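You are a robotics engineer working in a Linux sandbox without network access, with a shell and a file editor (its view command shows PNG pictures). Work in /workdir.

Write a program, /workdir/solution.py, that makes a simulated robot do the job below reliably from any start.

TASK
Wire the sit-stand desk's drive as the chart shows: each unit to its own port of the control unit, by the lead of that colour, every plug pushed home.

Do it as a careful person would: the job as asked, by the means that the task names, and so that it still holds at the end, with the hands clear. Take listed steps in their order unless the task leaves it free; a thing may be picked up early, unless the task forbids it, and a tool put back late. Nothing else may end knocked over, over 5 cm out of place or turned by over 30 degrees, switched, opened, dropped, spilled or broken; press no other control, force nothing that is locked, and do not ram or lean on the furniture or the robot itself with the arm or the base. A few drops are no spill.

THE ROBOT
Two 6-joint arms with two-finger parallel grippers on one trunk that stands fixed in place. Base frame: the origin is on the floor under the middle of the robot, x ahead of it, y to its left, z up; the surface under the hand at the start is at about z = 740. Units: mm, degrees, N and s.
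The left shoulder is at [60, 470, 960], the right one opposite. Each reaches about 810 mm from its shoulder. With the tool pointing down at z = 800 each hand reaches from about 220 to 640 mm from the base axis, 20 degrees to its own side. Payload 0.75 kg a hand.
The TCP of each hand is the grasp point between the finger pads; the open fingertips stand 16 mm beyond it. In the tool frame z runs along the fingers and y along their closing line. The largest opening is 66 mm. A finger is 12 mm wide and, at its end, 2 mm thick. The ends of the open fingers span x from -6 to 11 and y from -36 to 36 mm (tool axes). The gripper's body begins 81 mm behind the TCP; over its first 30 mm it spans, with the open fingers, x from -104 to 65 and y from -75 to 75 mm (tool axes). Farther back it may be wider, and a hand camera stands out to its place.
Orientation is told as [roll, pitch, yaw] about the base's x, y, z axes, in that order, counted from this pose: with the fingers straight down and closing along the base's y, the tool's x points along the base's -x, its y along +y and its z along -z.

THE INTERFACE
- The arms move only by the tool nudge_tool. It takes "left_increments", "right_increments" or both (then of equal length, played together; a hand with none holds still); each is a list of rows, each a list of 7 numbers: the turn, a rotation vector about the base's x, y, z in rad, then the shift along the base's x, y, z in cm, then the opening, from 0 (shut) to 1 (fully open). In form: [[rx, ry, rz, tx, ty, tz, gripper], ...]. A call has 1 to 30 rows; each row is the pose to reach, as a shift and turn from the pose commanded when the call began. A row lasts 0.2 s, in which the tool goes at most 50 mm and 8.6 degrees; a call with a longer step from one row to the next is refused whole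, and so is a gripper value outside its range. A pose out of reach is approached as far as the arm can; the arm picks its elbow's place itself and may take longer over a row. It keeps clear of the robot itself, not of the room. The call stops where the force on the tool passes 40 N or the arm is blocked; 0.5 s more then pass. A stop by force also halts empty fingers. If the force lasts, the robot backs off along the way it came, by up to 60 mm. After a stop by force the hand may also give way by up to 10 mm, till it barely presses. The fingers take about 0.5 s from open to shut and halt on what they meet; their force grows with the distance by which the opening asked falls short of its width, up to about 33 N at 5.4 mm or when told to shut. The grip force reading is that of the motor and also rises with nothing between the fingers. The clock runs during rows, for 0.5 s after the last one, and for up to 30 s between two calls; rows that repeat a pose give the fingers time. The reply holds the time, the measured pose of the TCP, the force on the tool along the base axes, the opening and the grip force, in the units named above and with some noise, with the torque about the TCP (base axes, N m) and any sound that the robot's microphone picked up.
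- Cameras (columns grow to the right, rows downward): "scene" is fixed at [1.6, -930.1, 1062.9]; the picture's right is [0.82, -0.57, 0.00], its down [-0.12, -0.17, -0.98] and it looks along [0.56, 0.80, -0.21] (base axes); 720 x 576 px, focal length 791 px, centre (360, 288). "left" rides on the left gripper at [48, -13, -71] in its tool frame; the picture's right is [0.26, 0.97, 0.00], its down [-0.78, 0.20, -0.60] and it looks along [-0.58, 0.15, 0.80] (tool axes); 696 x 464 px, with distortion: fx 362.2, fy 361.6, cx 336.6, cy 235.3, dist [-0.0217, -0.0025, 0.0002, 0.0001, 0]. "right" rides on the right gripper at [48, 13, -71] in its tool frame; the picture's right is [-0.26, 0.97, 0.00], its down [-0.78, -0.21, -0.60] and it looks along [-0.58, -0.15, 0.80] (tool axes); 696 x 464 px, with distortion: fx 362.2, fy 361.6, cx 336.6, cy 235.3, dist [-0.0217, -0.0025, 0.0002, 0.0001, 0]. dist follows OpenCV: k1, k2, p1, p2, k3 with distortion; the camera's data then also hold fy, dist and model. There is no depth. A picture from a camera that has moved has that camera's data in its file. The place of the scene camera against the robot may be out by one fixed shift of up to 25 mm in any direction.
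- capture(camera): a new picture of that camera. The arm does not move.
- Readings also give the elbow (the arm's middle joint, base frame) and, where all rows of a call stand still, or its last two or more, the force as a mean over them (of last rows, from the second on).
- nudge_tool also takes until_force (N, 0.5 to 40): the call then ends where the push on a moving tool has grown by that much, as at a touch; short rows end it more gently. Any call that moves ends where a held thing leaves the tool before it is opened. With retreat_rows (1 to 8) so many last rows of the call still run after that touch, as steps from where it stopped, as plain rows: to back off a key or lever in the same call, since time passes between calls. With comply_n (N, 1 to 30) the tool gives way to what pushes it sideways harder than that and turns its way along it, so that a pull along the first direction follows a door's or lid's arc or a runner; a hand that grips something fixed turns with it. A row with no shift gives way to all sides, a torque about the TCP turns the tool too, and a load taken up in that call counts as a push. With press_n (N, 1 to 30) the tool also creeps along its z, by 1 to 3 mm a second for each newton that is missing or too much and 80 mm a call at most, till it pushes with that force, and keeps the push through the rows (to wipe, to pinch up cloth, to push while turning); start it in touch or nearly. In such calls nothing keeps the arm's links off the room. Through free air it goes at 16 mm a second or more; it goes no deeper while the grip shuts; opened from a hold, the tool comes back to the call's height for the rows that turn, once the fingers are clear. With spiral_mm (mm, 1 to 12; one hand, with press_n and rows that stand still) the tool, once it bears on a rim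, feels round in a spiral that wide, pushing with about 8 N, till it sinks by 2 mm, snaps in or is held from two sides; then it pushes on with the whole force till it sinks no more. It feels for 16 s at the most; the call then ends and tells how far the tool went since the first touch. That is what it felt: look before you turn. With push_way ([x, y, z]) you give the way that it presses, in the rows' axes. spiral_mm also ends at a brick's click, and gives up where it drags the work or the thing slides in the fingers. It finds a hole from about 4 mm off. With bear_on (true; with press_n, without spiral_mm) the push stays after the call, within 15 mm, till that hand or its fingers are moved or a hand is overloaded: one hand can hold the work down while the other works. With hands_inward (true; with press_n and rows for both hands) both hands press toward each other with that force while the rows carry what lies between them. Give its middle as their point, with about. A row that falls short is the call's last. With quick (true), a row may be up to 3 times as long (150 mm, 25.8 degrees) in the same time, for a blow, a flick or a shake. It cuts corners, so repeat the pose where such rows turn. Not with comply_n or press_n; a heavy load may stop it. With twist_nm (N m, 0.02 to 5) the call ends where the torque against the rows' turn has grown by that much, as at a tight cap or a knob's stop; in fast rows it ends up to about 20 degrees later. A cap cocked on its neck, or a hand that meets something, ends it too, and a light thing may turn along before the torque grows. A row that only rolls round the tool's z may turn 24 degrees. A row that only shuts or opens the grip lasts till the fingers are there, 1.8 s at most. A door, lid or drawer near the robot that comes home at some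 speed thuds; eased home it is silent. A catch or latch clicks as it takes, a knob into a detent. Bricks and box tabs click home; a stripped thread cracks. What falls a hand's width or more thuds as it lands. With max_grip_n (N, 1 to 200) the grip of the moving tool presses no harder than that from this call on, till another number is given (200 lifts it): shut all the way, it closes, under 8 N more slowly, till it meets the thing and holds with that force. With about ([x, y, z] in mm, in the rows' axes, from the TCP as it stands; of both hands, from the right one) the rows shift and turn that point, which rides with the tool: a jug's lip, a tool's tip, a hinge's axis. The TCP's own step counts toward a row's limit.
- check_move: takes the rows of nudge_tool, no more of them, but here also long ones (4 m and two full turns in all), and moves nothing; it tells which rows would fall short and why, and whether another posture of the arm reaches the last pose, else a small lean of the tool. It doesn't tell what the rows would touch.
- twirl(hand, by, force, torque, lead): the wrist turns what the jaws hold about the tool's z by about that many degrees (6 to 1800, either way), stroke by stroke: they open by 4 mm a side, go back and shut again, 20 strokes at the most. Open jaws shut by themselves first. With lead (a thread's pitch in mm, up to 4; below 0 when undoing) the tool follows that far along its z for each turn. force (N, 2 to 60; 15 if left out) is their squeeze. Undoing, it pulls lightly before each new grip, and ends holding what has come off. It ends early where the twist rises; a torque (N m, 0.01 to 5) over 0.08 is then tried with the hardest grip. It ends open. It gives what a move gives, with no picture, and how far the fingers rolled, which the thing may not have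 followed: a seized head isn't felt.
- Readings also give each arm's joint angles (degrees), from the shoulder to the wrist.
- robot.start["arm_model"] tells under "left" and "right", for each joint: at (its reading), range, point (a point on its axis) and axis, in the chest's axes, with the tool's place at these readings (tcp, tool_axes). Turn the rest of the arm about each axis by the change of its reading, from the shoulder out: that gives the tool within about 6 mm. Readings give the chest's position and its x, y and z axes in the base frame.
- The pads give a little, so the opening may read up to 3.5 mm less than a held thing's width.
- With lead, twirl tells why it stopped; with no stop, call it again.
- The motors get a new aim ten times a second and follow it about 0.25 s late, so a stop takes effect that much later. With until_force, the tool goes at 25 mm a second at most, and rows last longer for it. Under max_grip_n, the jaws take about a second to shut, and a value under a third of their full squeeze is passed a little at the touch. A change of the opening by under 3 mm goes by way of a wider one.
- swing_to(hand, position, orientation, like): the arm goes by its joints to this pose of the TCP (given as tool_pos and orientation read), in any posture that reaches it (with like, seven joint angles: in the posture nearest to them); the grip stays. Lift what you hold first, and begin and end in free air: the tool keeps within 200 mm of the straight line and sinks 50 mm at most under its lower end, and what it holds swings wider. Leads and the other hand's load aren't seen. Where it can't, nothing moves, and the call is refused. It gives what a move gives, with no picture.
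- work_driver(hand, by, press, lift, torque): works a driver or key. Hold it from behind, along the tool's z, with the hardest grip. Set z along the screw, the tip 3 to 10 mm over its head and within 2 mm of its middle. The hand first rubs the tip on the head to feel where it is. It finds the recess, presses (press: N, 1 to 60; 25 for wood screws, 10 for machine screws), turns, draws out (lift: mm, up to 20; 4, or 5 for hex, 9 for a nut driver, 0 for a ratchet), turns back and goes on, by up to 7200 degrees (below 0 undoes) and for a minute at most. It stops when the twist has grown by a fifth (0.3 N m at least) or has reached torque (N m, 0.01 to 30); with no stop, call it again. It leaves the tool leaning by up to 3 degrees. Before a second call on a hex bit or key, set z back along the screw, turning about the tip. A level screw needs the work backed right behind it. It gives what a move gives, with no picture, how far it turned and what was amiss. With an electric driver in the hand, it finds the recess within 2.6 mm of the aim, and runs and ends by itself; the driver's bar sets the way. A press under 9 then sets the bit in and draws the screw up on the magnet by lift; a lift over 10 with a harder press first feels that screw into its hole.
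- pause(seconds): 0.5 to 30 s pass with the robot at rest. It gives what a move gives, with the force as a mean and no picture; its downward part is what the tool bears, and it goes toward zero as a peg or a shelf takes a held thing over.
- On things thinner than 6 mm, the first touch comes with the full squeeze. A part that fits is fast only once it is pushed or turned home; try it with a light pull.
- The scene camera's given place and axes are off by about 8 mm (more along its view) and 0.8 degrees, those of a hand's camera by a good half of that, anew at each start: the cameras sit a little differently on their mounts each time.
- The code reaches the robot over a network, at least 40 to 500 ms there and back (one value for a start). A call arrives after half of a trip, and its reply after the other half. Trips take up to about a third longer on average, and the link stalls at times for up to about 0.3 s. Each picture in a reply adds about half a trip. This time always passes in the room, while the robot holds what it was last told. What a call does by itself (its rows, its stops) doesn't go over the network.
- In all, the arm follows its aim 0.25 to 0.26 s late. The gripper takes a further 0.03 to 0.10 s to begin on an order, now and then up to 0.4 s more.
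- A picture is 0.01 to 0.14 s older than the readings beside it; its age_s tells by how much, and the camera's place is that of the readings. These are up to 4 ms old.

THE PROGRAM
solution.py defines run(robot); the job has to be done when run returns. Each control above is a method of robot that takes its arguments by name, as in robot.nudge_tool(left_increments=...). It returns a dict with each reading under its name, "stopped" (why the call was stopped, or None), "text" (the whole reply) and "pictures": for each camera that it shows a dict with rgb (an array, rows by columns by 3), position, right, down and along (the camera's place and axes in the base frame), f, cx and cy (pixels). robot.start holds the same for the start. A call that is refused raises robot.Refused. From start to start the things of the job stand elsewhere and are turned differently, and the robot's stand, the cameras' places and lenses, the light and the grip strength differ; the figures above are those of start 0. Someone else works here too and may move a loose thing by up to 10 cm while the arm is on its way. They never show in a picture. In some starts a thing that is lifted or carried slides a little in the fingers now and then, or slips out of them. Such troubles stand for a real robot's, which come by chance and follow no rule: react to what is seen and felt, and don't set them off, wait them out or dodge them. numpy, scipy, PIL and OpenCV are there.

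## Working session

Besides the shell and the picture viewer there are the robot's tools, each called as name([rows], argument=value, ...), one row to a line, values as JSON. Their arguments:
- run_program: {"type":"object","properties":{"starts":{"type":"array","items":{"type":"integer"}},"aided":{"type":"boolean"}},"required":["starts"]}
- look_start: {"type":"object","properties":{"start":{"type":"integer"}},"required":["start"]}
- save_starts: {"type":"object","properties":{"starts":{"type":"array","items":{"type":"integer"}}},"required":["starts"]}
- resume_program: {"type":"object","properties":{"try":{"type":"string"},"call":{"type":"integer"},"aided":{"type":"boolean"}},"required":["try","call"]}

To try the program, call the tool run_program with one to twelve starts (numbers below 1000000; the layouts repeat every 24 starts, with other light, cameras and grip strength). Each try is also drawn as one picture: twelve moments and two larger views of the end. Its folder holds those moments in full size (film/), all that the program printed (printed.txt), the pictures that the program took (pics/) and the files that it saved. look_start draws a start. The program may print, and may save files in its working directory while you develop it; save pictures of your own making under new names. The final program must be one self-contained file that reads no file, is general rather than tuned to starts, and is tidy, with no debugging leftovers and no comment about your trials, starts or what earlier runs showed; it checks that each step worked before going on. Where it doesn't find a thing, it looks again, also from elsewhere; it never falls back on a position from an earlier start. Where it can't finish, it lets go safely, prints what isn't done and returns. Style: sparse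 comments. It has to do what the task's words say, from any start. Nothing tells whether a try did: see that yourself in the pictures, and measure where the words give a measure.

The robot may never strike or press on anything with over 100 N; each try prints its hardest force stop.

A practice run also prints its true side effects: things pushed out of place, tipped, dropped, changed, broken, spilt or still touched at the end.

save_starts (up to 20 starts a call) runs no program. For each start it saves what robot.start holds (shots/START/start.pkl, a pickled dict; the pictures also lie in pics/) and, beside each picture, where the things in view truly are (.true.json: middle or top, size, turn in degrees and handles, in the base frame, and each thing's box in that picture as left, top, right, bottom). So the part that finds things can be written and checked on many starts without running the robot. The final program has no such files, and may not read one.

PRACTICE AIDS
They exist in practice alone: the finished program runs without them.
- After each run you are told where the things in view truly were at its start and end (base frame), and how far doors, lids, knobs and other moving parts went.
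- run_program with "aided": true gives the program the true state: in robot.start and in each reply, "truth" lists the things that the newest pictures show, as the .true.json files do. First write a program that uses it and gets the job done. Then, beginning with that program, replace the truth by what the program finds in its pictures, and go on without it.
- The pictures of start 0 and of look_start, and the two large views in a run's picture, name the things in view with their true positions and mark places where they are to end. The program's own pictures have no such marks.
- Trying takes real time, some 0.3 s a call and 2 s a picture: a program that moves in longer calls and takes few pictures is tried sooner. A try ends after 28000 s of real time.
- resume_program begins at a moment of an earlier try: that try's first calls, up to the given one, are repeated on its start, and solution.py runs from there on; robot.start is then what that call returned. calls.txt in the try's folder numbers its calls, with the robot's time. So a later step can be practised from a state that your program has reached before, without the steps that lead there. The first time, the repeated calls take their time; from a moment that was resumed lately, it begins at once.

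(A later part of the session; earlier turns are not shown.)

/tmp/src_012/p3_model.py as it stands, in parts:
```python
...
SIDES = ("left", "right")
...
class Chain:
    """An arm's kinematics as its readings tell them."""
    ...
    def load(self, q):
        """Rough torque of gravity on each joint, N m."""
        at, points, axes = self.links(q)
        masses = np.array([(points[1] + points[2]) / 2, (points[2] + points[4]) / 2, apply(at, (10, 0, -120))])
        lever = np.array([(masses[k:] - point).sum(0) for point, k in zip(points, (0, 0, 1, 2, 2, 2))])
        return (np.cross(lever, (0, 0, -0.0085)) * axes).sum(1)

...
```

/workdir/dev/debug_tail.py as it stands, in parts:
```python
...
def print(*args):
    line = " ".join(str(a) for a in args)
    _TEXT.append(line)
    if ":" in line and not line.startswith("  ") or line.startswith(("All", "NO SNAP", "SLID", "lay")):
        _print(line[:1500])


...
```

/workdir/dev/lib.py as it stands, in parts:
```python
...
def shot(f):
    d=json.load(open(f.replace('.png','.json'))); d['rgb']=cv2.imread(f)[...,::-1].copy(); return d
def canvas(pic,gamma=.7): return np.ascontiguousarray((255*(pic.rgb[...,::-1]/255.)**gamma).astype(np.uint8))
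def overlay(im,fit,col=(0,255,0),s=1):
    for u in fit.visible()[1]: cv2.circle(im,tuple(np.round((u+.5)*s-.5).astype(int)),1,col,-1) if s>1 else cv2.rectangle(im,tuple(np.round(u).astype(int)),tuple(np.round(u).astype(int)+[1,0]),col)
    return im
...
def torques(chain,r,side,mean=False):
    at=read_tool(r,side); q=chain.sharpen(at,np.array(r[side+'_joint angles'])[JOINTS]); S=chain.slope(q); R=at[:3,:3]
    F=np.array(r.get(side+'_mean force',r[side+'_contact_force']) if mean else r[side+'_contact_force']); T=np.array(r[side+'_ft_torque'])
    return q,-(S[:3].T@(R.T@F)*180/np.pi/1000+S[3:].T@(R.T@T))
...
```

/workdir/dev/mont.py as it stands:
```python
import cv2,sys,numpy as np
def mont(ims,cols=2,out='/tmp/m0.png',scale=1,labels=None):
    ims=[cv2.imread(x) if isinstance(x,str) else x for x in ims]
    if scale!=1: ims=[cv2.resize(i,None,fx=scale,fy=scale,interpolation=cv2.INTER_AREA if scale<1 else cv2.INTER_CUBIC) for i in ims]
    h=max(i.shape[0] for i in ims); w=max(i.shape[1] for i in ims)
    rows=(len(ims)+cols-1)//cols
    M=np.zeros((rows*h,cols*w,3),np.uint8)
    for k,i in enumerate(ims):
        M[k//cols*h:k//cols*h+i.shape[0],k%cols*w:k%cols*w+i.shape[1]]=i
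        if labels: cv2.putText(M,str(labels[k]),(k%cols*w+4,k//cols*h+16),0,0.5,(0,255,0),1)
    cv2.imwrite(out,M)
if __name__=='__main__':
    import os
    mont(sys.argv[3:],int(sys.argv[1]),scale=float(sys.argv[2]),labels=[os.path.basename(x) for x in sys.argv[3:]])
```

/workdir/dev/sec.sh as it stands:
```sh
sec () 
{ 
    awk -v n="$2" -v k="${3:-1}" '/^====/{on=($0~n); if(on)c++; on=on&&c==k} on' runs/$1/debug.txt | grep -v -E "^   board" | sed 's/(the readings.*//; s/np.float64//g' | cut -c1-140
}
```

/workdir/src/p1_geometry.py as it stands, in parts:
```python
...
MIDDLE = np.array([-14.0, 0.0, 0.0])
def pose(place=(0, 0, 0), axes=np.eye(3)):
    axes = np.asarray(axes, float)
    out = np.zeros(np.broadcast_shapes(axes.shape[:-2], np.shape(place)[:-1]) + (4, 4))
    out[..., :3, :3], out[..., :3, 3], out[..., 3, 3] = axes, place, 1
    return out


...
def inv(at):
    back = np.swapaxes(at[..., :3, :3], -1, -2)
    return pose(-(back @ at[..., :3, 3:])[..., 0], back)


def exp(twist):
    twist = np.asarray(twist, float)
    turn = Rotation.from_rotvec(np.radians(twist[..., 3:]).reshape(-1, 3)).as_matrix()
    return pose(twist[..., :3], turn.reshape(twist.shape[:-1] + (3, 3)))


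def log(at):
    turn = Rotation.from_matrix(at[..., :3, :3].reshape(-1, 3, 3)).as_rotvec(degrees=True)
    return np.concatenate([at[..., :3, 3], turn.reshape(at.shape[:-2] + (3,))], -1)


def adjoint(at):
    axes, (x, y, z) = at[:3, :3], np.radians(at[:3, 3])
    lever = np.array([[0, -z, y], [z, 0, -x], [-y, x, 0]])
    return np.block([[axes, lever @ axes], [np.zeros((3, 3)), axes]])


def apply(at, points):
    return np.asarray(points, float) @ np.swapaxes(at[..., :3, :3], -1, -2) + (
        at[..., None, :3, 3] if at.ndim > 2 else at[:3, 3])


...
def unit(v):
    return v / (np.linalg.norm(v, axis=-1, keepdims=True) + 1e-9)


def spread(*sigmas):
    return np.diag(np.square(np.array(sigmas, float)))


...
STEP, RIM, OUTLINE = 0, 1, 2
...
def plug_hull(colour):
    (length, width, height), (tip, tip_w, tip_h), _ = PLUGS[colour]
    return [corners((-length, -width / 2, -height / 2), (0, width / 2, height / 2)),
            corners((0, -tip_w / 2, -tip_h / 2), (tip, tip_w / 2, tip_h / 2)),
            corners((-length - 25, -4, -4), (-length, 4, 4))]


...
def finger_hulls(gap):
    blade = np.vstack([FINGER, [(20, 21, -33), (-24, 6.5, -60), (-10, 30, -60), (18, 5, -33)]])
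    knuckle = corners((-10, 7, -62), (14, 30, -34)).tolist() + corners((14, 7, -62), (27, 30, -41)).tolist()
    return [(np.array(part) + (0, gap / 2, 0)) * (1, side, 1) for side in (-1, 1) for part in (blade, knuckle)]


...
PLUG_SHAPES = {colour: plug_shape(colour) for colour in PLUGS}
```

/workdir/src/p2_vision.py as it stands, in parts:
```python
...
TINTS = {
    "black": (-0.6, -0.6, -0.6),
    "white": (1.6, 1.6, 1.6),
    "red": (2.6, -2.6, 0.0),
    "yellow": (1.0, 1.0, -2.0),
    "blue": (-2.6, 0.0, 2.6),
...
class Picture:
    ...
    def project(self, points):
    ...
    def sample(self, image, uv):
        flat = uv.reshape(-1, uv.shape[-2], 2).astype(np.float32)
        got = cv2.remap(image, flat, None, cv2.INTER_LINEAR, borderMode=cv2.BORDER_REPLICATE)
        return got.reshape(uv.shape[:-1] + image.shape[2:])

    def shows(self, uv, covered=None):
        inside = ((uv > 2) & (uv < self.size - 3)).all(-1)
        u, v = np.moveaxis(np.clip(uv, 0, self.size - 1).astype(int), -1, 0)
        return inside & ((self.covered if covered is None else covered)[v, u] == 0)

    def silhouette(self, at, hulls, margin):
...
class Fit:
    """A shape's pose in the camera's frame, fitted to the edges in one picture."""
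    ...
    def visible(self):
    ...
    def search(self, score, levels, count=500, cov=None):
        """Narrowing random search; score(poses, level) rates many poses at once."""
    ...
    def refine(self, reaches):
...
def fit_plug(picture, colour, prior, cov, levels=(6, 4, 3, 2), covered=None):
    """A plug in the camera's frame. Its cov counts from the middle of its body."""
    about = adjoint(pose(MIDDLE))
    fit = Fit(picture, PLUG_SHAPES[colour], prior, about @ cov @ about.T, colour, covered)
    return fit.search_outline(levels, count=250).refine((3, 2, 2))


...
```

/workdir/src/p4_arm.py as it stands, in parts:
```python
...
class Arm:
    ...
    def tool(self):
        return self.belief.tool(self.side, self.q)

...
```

View /tmp/m0.png

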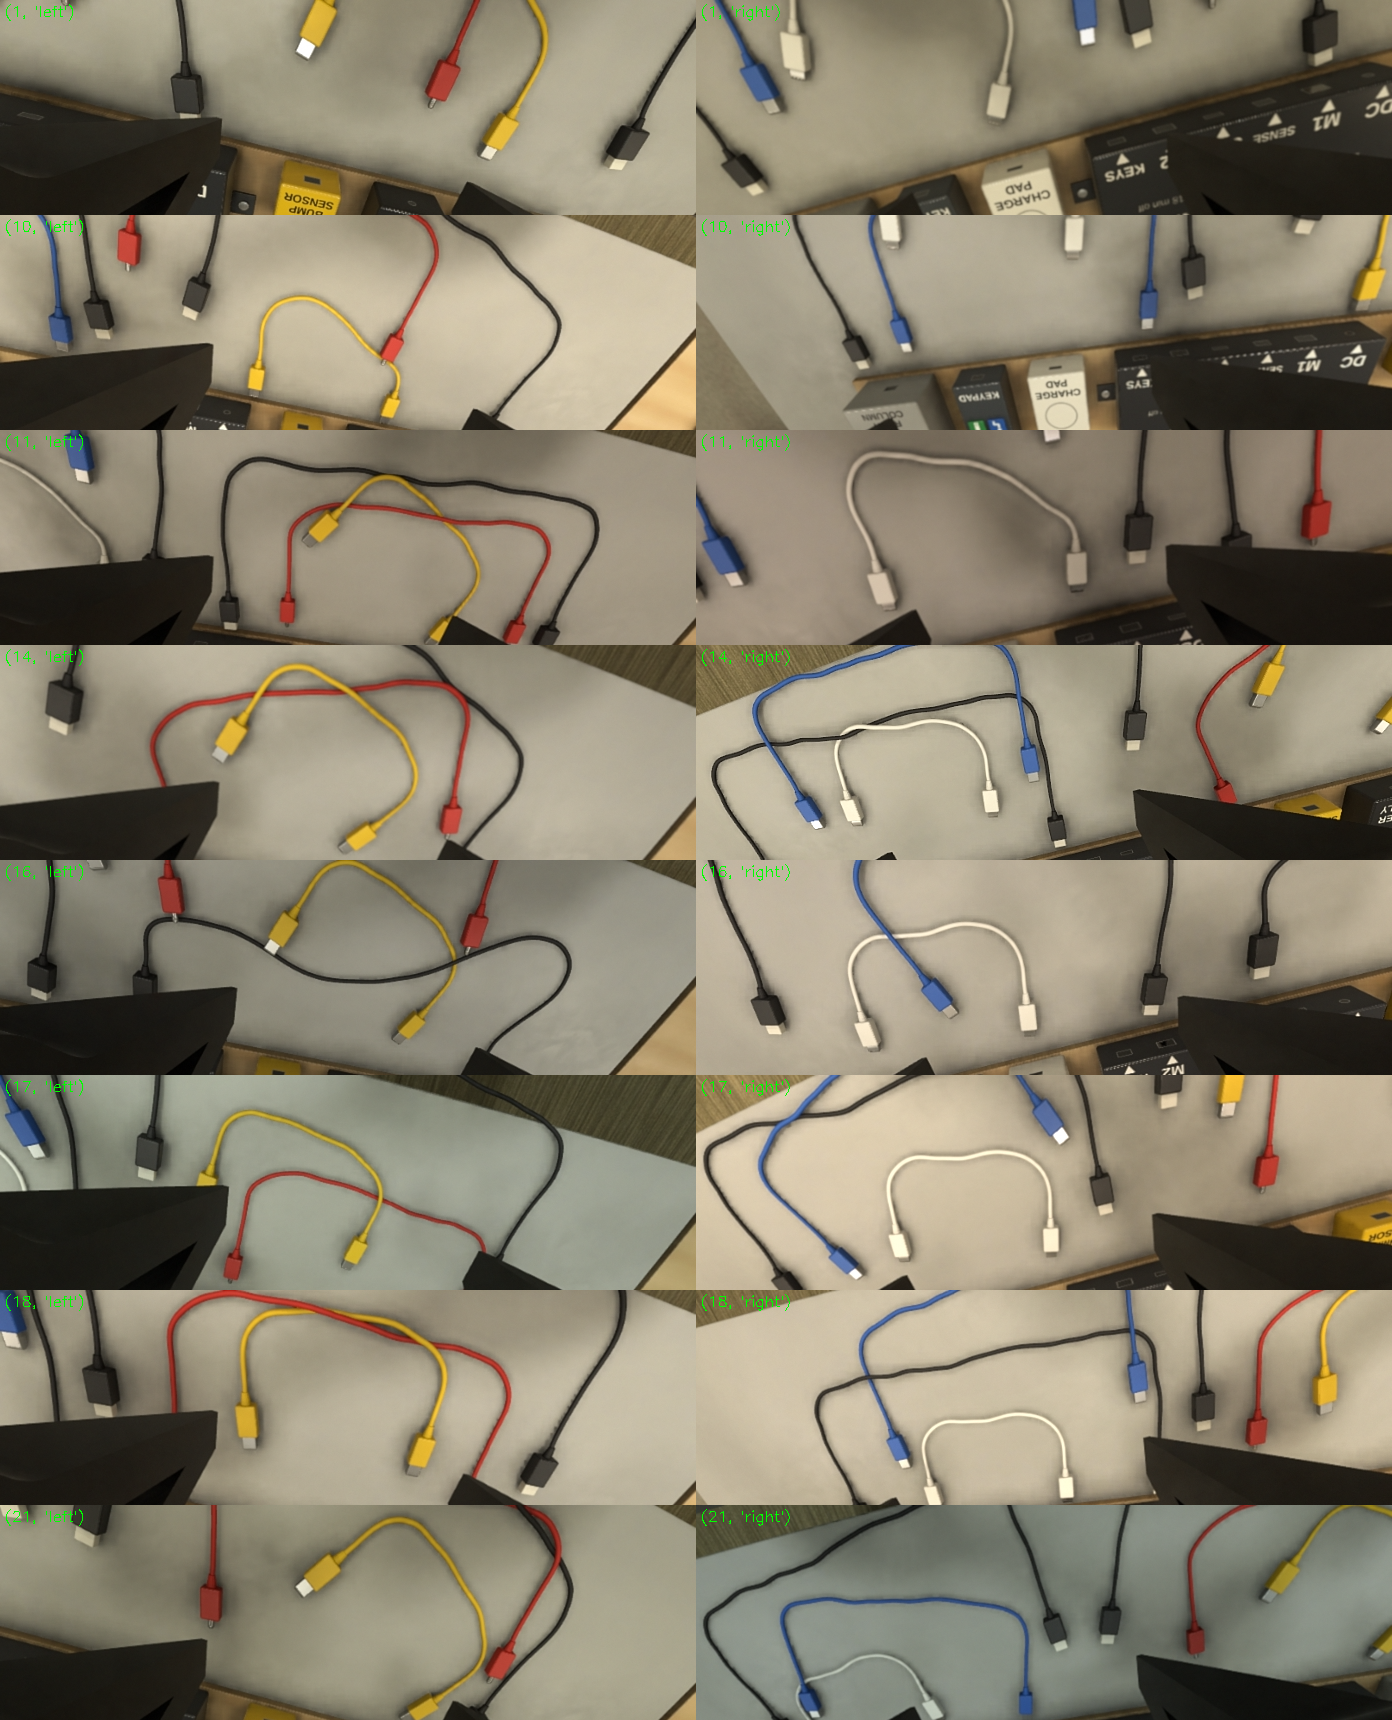

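```bash
cd /workdir; cat >> dev/lib.py <<'EOF'
class Run:
    def __init__(self,name):
        self.dir=f'/workdir/runs/{name}'; self.LOG,self.MOVES,self.PICS=pickle.load(open(self.dir+'/log.pkl','rb'))
        self.files=[f for f in sorted(glob.glob(self.dir+'/pics/*.png'),key=lambda f:int(os.path.basename(f).split('_')[0])) if '/000_' not in f]
        self.by={p['n']:p for p in self.PICS if p['n']}
    def pic(self,n):
        p=self.by[n]; pic=Picture(shot(self.files[n-1])); pic.camera=p['camera']; tool=inv(p['mount'])
        pic.fingers=pic.silhouette(tool,finger_hulls(p['gap']),4); pic.covered=pic.fingers.copy()
        for c,at in p['plugs']: pic.covered|=pic.silhouette(inv(pic.camera)@at,plug_hull(c),5)
        return pic,p
def zoom(pic,fits,centre,half=(110,90),s=2,gamma=.55):
    im=cv2.resize(canvas(pic,gamma),None,fx=s,fy=s,interpolation=cv2.INTER_CUBIC)
    for f,col in zip(fits,((0,255,0),(0,0,255),(255,0,0))): overlay(im,f,col,s)
    u,v=np.clip(np.array(centre).astype(int),half,pic.size-half)
    return im[(v-half[1])*s:(v+half[1])*s,(u-half[0])*s:(u+half[0])*s]
EOF
. dev/sec.sh; sec 014_start9 "right column" 2 | grep -E "pic|check|found|follow" | head -12
cat > dev/t_hand.py <<'EOF'
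exec(open('/workdir/dev/lib.py').read())
ims=[];labs=[]
for spec in sys.argv[1:]:
    name,ns=spec.split(':'); r=Run(name)
    for n in map(int,ns.split(',')):
        pic,p=r.pic(n); c,held=p['held']; tool=inv(p['mount'])
        near=pic.silhouette(tool,finger_hulls(p['gap'])[2*(p['side']=='right'):][:2],1)
        fits=[fit_plug(pic,c,tool@held,cov,lv,near) for cov,lv in ((spread(0.7,0.4,0.7,0.5,1,0.6),(6,4,3,2)),(spread(4,0.4,2,0.5,9,1),(14,10,7,5,3,2)))]
        print(name,n,*[x for f in fits for x in (round(f.share,2),log(inv(tool@held)@f.at))])
        ims.append(zoom(pic,fits,pic.project(apply(tool@held,(-14,0,0))),(85,105))); labs.append(f'{name} {n}')
mont(ims,4,labels=labs)
EOF
```

```text
   [pic 99] call 520 right
found 2.6 [-106.58 -246.07    8.41] [-2.21 -3.92 83.85]
   [pic 100] call 524 right
follow 0.58 [ 1.    0.24  2.73  3.02 -1.49  0.85]
   [pic 101] call 534 right
check 0.19 [ 1.04  0.3   1.5  -0.13 -0.46  0.02] 0.41 [ -5.78  -0.34   7.52  -0.04 -10.08  -0.63]
   [pic 102] call 539 right
check 0.19 [ 1.22  0.17  1.36 -0.11 -0.37 -0.21] 0.63 [-5.21  0.24  7.22 -0.11 -8.14  0.51]
   [pic 103] call 558 right
check 0.69 [-0.4  -0.09  0.17 -0.05  0.88  0.4 ] 0.44 [ -3.93  -0.21   7.46   0.11 -24.53   0.49]
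   [pic 104] call 563 right
check 0.63 [-0.36 -0.11  0.1  -0.06  0.92  0.41] 0.44 [ -3.87  -0.36   7.37   0.18 -24.41   0.4 ]
```

```bash
cd /workdir; python3 dev/t_hand.py 014_start9:101,102,103 014_start8:69,70,71 014_start2:24,27
```

```text
014_start9 101 0.15 [ 1.15  0.15  1.39 -0.09 -0.4  -0.11] 0.63 [-5.14  0.22  7.11 -0.07 -7.85  0.42]
014_start9 102 0.25 [ 1.2   0.37  1.42 -0.15 -0.38  0.02] 0.37 [ -6.04  -0.37   8.15  -0.06 -11.69  -0.61]
014_start9 103 0.68 [-0.41 -0.1   0.19 -0.04  0.87  0.38] 0.41 [ -3.45  -0.49   6.74   0.26 -23.     0.1 ]
014_start8 69 0.17 [-0.09 -0.29 -0.09 -0.02 -0.04 -0.05] 0.32 [-15.93   0.07  -6.95  -0.04  17.67  -0.02]
014_start8 70 0.44 [-0.15 -0.09  0.18 -0.02  0.11  0.11] 0.53 [-2.39 -0.06  3.57 -0.15 -4.58  0.4 ]
014_start8 71 0.47 [-0.69 -0.1  -0.71  0.2  -0.07  0.2 ] 0.55 [ -4.06  -0.12   6.66   0.16 -20.34   0.27]
014_start2 24 0.63 [-0.61 -0.4   0.29  0.07 -0.97 -0.23] 0.47 [-1.85 -0.35  0.81  0.05  2.78 -0.25]
014_start2 27 0.24 [ 0.99 -0.04  2.63  0.01 -1.09  0.4 ] 0.45 [ -9.36  -0.58   0.42  -0.02 -29.63   0.49]
```

View /tmp/m0.png

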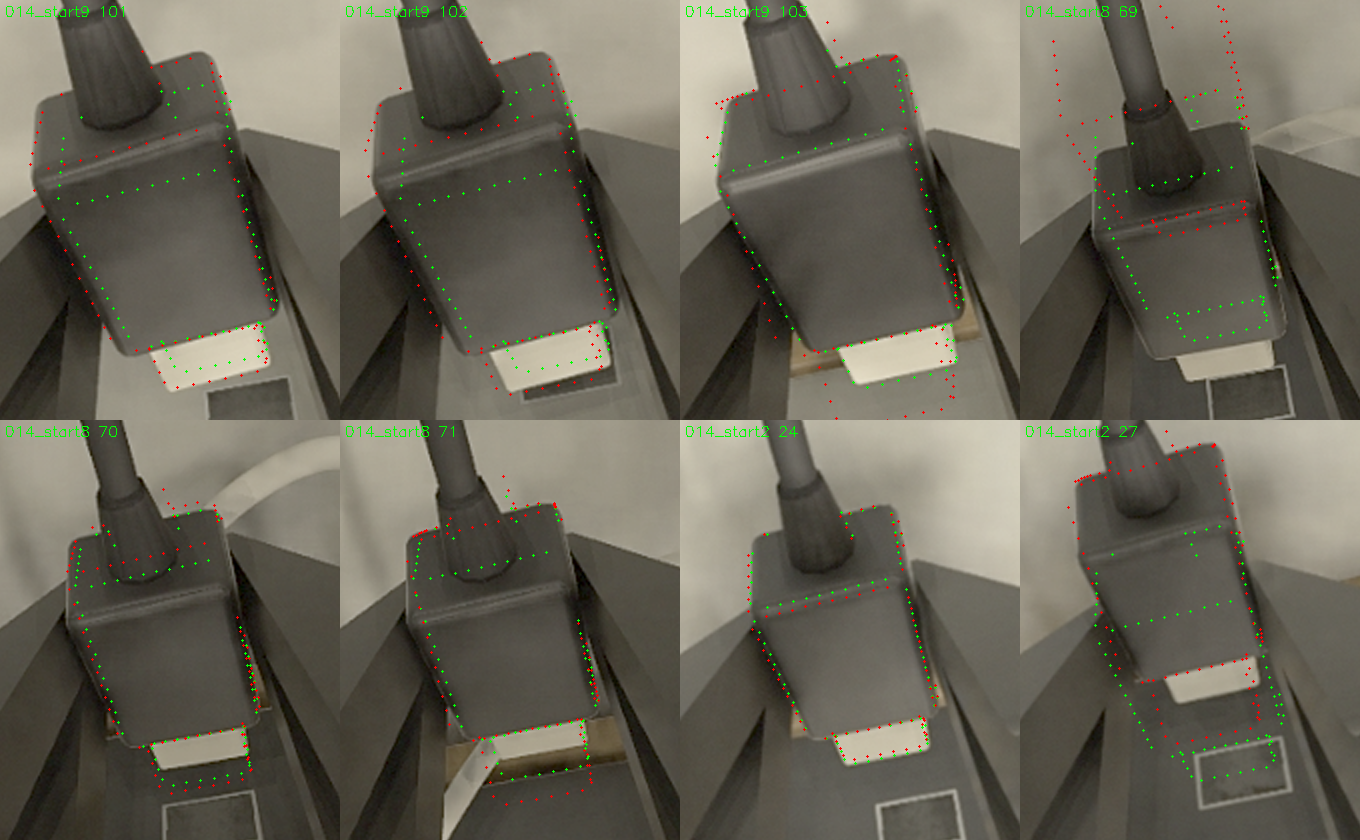

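```bash
cd /workdir; cat > dev/t_slip.py <<'EOF'
exec(open('/workdir/dev/lib.py').read())
import time
def search_edges(self, levels, count, cap):
    points, _, _, normal, kind, weight, _ = self.visible()
    blurred = {level: cv2.GaussianBlur(self.picture.tone, (0, 0), 0.5 * level) for level in set(levels)}
    tint = unit(np.array(TINTS[self.colour], np.float32))
    weight = np.where(kind == OUTLINE, weight, TIPW * weight)
    def score(poses, level):
        uv = self.picture.project(apply(poses, points))
        change = np.subtract(*(self.picture.sample(blurred[level], uv + k * level * normal) for k in (-0.7, 0.7)))
        size = np.linalg.norm(change, axis=-1)
        rise = np.tanh(np.where(kind == OUTLINE, np.maximum(change @ tint, 0.3 * size), size) / cap)
        return np.where(self.picture.shows(uv, self.covered), rise, 0.3) @ weight / weight.sum()
    return self.search(score, levels, count)
TIPW=float(sys.argv[1]); CAP=float(sys.argv[2]); N=int(sys.argv[3]); LV=eval(sys.argv[4])
rng=np.random.default_rng(1); res={}; t0=time.time(); bad=[]
for name in ('014_start2','014_start9','014_start8'):
    r=Run(name); prev=None
    for n,p in r.by.items():
        if not p['held'] or (prev is not None and n==prev+1): prev=None if p['held'] else prev; continue
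        prev=n
        pic,p=r.pic(n); c,held=p['held']; tool=inv(p['mount'])
        near=pic.silhouette(tool,finger_hulls(p['gap'])[2*(p['side']=='right'):][:2],1)
        firm=fit_plug(pic,c,tool@held,spread(0.7,0.4,0.7,0.5,1,0.6),(6,4,3,2),near)
        if firm.share<0.54: continue
        about=adjoint(pose(MIDDLE))
        for k in range(3):
            prior=firm.at@exp(about@(rng.normal(size=6)*(4,.3,3,.3,7,.4)))
            fits=[search_edges(Fit(pic,PLUG_SHAPES[c],prior,about@spread(5,.4,3.5,.5,8,.7)@about.T,c,near),LV,N,CAP).refine((3,2,2)) for _ in range(int(sys.argv[5]))]
            f=max(fits,key=lambda f:f.score)
            e=log(inv(firm.at)@f.at); ok=abs(e[2])<2.5 and abs(e[4])<6
            res.setdefault(c,[]).append((ok,*e[[0,2,4]],f.share-firm.share))
            if not ok: bad.append((name[-1],n,c,e[[0,2,4]].round(0),round(f.share-firm.share,2)))
for c,v in res.items():
    v=np.array(v); g=v[v[:,0]>0]; print(c,len(v),'ok %.2f'%v[:,0].mean(),'mean',g[:,1:].mean(0),'std',g[:,1:].std(0))
print(sys.argv[1:],'%.2f s'%((time.time()-t0)/sum(map(len,res.values()))),bad[:6])
EOF
(python3 dev/t_slip.py 2 0.12 1000 "(6,5,4,3,2)" 1 > /tmp/c1.txt &  python3 dev/t_slip.py 3 0.2 1000 "(8,6,4,3,2)" 1 > /tmp/c2.txt; wait); cat /tmp/c1.txt /tmp/c2.txt
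```

```text
red 21 ok 1.00 mean [-0.3   0.24 -0.15  0.01] std [0.32 0.16 0.5  0.05]
black 57 ok 1.00 mean [-0.44  0.17  1.67  0.05] std [0.44 0.38 2.04 0.11]
blue 21 ok 1.00 mean [-0.21  0.21 -0.06  0.  ] std [0.17 0.15 0.17 0.01]
yellow 21 ok 1.00 mean [-0.16  0.06 -0.21  0.01] std [0.6  0.2  0.29 0.04]
white 15 ok 0.60 mean [-0.73  0.59  0.21  0.04] std [0.4  0.21 1.32 0.03]
['2', '0.12', '1000', '(6,5,4,3,2)', '1'] 0.33 s [('2', 64, 'white', array([10., -7., 20.]), -0.15), ('9', 71, 'white', array([ 6., -7., 20.]), -0.22), ('9', 71, 'white', array([ 5., -5., 21.]), -0.18), ('9', 71, 'white', array([ 7., -7., 19.]), -0.29), ('8', 98, 'white', array([ 6., -7., 20.]), -0.12), ('8', 98, 'white', array([ 6., -7., 20.]), -0.16)]
red 21 ok 1.00 mean [-0.3   0.24 -0.13  0.01] std [0.32 0.16 0.47 0.04]
black 57 ok 1.00 mean [-0.38  0.14  1.39  0.06] std [0.36 0.35 2.04 0.08]
blue 21 ok 1.00 mean [-0.21  0.21 -0.07  0.  ] std [0.17 0.15 0.19 0.02]
yellow 21 ok 1.00 mean [-0.19  0.07 -0.18  0.02] std [0.6  0.21 0.29 0.04]
white 15 ok 0.47 mean [-0.63  0.49  0.38  0.01] std [0.36 0.13 1.57 0.04]
['3', '0.2', '1000', '(8,6,4,3,2)', '1'] 0.33 s [('2', 64, 'white', array([10., -7., 16.]), -0.05), ('9', 71, 'white', array([ 7., -7., 19.]), -0.19), ('9', 71, 'white', array([ 6., -7., 20.]), -0.2), ('9', 71, 'white', array([ 7., -7., 19.]), -0.29), ('8', 53, 'white', array([ 5., -4., 17.]), -0.17), ('8', 53, 'white', array([-1.,  0., 10.]), -0.09)]
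```

```bash
cd /workdir; sed -i 's/0.3 \* size), size)/UNS * size), size)/; s/^TIPW=/UNS=float(sys.argv[6]); TIPW=/' dev/t_slip.py
(python3 dev/t_slip.py 2 0.12 1000 "(6,5,4,3,2)" 1 0.7 > /tmp/c1.txt &  python3 dev/t_slip.py 2 0.12 1000 "(6,5,4,3,2)" 1 1.0 > /tmp/c2.txt; wait); cat /tmp/c1.txt /tmp/c2.txt; python3 dev/t_hand.py 014_start9:71,28,30 014_start8:98,53 014_start2:64,72,8 >/dev/null 2>&1 || python3 dev/t_hand.py 014_start9:71 014_start8:98,53 014_start2:64
```

```text
red 21 ok 1.00 mean [-0.29  0.24 -0.17  0.  ] std [0.32 0.16 0.52 0.05]
black 57 ok 1.00 mean [-0.36  0.15  1.18  0.05] std [0.43 0.39 2.07 0.1 ]
blue 21 ok 1.00 mean [-0.21  0.21 -0.07  0.01] std [0.17 0.15 0.17 0.02]
yellow 21 ok 1.00 mean [-0.29  0.08 -0.28  0.02] std [0.97 0.27 0.27 0.05]
white 15 ok 0.60 mean [-0.7   0.58  0.1   0.03] std [0.4  0.21 1.38 0.03]
['2', '0.12', '1000', '(6,5,4,3,2)', '1', '0.7'] 0.31 s [('2', 64, 'white', array([10., -7., 16.]), -0.09), ('9', 71, 'white', array([ 6., -6., 20.]), -0.24), ('9', 71, 'white', array([ 4., -5., 21.]), -0.17), ('9', 71, 'white', array([ 7., -7., 19.]), -0.3), ('8', 98, 'white', array([ 6., -7., 20.]), -0.13), ('8', 98, 'white', array([ 6., -6., 21.]), -0.15)]
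red 21 ok 1.00 mean [-0.28  0.24 -0.23  0.  ] std [0.31 0.15 0.63 0.06]
black 57 ok 1.00 mean [-0.35  0.16  1.1   0.06] std [0.43 0.39 2.17 0.09]
blue 21 ok 1.00 mean [-0.21  0.21 -0.07  0.  ] std [0.17 0.15 0.18 0.02]
yellow 21 ok 1.00 mean [-0.21  0.06 -0.38  0.02] std [1.02 0.3  0.57 0.06]
white 15 ok 0.53 mean [-0.85  0.63  0.67  0.04] std [0.25 0.19 0.35 0.03]
['2', '0.12', '1000', '(6,5,4,3,2)', '1', '1.0'] 0.30 s [('2', 64, 'white', array([10., -6., 16.]), -0.14), ('9', 71, 'white', array([ 6., -7., 20.]), -0.24), ('9', 71, 'white', array([ 4., -5., 21.]), -0.18), ('9', 71, 'white', array([ 7., -7., 19.]), -0.28), ('8', 98, 'white', array([ 0., -5.,  4.]), -0.14), ('8', 98, 'white', array([ 2., -3., 19.]), -0.06)]
014_start9 71 0.66 [-0.14 -0.27  1.52 -0.02 -0.96 -0.43] 0.46 [ 5.28 -0.22 -4.32  0.06 19.41 -0.09]
014_start8 98 0.62 [-0.79 -0.37  0.61  0.15 -1.09 -0.41] 0.5 [ 5.64 -0.44 -5.95  0.14 19.2  -0.54]
014_start8 53 0.64 [-0.79 -0.37  1.02  0.02 -0.7  -0.05] 0.46 [ 4.43 -0.39 -2.3  -0.02 16.52 -0.69]
014_start2 64 0.55 [-0.72 -0.3   1.    0.04 -0.81 -0.07] 0.62 [-1.65  0.13  3.34  0.07 -5.22  0.27]
```

View /tmp/m0.png

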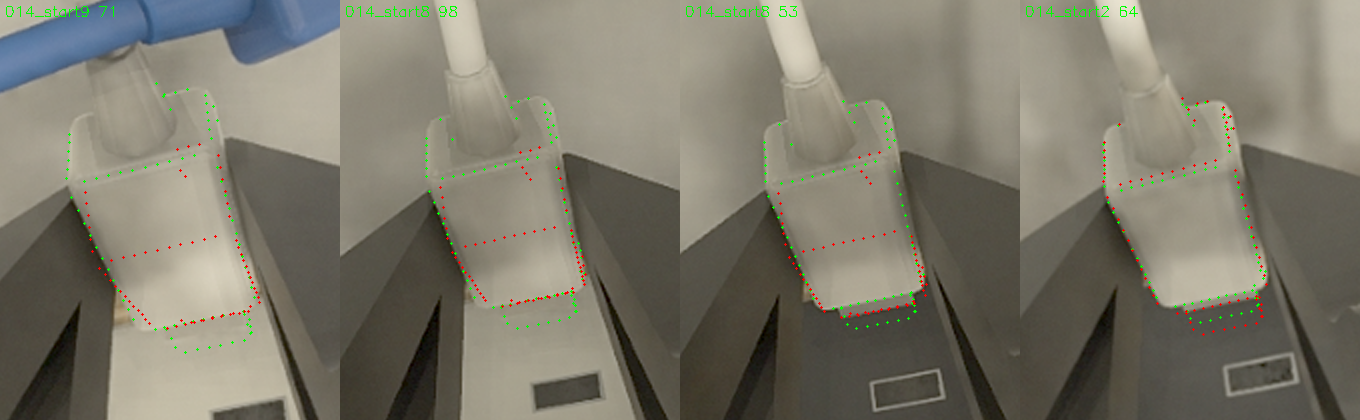

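```bash
cd /workdir; cat > dev/t_stiff.py <<'EOF'
exec(open('/workdir/dev/lib.py').read())
for name in ('014_start2','014_start9','014_start8'):
    r=Run(name); st=r.LOG[0][2]
    for side in SIDES:
        ch=Chain(st['arm_model'][side],np.array(st['chest position'])); rows=[]; since=99
        for m in r.MOVES:
            if m['side']!=side: continue
            rep=r.LOG[m['call']][2]; since+=1
            if rep['stopped']: since=0; continue
            q,tau=torques(ch,rep,side); lead=m['lead']
            du=m['u']-q-lead[:6]-lead[6:12]*ch.load(q)
            if since>8: rows.append(np.r_[du,tau,m['call']])
        a=np.array(rows); K=[]
        for j in range(6):
            x=np.radians(a[:,j]); y=a[:,6+j]; big=np.abs(a[:,j])>np.percentile(np.abs(a[:,j]),85)
            k=(x[big]@y[big])/(x[big]@x[big]); K.append('%4.0f(%.2f)'%(k,np.std((y-k*x)[big])))
        print(name,side,*K, 'max du',np.abs(a[:,:6]).max(0))
r=Run('014_start8'); st=r.LOG[0][2]; ch=Chain(st['arm_model']['right'],np.array(st['chest position']))
for m in r.MOVES:
    if 41<=m['call']<=51:
        rep=r.LOG[m['call']][2]; q,tau=torques(ch,rep,'right'); lead=m['lead']
        print(m['call'],bool(rep['stopped']),'du',(m['u']-q-lead[:6]-lead[6:12]*ch.load(q))[:5],'tau',tau[:5],'q',q[:5], len(r.LOG[m['call']][1]['right_increments']))
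EOF
python3 dev/t_stiff.py
```

```text
014_start2 left   56(0.70)   -9(1.05)  300(2.51)   70(0.46)  158(2.26)   -2(0.04) max du [6.08 2.19 2.34 2.05 1.67 0.99]
014_start2 right   59(0.53)    4(1.24)  351(1.81)   64(0.46)  246(1.96)   -1(0.07) max du [4.58 1.78 1.73 1.87 1.7  1.31]
014_start9 left   57(1.47)  -11(0.94)  266(3.63)   76(0.34)  237(1.67)   -1(0.06) max du [5.45 1.67 2.25 1.71 1.35 0.96]
014_start9 right   58(0.47)   19(0.99)  264(3.96)   55(0.44)  136(2.28)    3(0.06) max du [5.39 3.13 3.86 2.08 2.41 1.92]
014_start8 left   50(0.74)  -18(0.96)  261(3.64)   67(0.49)  121(2.74)    3(0.06) max du [5.84 1.91 2.97 2.45 1.6  1.14]
014_start8 right   62(0.53)   64(2.33)  342(2.05)   59(0.48)  197(1.29)    2(0.11) max du [3.72 2.02 2.89 1.62 2.47 1.47]
41 False du [-1.03  0.63 -0.57 -0.34 -0.44] tau [-0.92 -0.67 -1.96 -0.44 -1.61] q [ 47.66  53.75  56.74 -19.66  56.05] 3
42 False du [-1.07  0.73 -0.76 -0.32 -0.37] tau [-0.38 -2.82 -6.9  -0.76 -4.79] q [ 47.62  53.84  56.56 -19.63  56.13] 3
43 False du [-1.89  0.39 -0.77 -0.79 -0.87] tau [-1.48 -2.87 -5.58 -0.99 -3.9 ] q [ 47.53  54.03  56.12 -19.47  56.43] 3
44 False du [-2.7  -0.05 -0.57 -1.3  -1.57] tau [ -1.76  -7.43 -10.81  -1.68  -6.4 ] q [ 47.42  54.39  55.34 -19.25  56.99] 3
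45 False du [-2.78  0.05 -0.76 -1.26 -1.51] tau [ -1.86  -6.75 -10.7   -1.69  -6.61] q [ 47.39  54.51  55.12 -19.25  57.1 ] 3
46 False du [-3.54 -0.45 -1.13 -1.45 -1.13] tau [ -3.35  -8.26 -10.27  -2.02  -5.5 ] q [ 47.35  54.53  54.98 -19.08  57.24] 3
47 True du [-4.37 -0.87 -1.08 -1.84 -1.69] tau [-1.1   3.09  4.63  0.15  2.76] q [ 47.29  54.59  54.57 -18.9   57.64] 3
48 True du [-5.16 -1.24 -0.31 -1.95 -2.73] tau [-1.18  3.62  5.09  0.34  3.06] q [ 47.16  54.64  53.19 -18.98  58.78] 3
49 False du [-5.33 -0.98 -1.87 -1.85 -1.51] tau [ -5.66 -14.21 -12.96  -3.31  -5.45] q [ 47.14  54.44  53.39 -19.18  58.7 ] 3
50 False du [-6.17 -1.54 -1.7  -2.36 -2.01] tau [ -7.04 -13.63 -11.13  -3.89  -4.02] q [ 47.1   54.43  53.2  -19.25  58.84] 3
51 False du [ 0.57 -0.25  1.38  0.17 -1.41] tau [ 1.46 -4.12 -1.97 -0.26 -0.22] q [ 39.43  52.91  49.69 -22.18  58.08] 3
```

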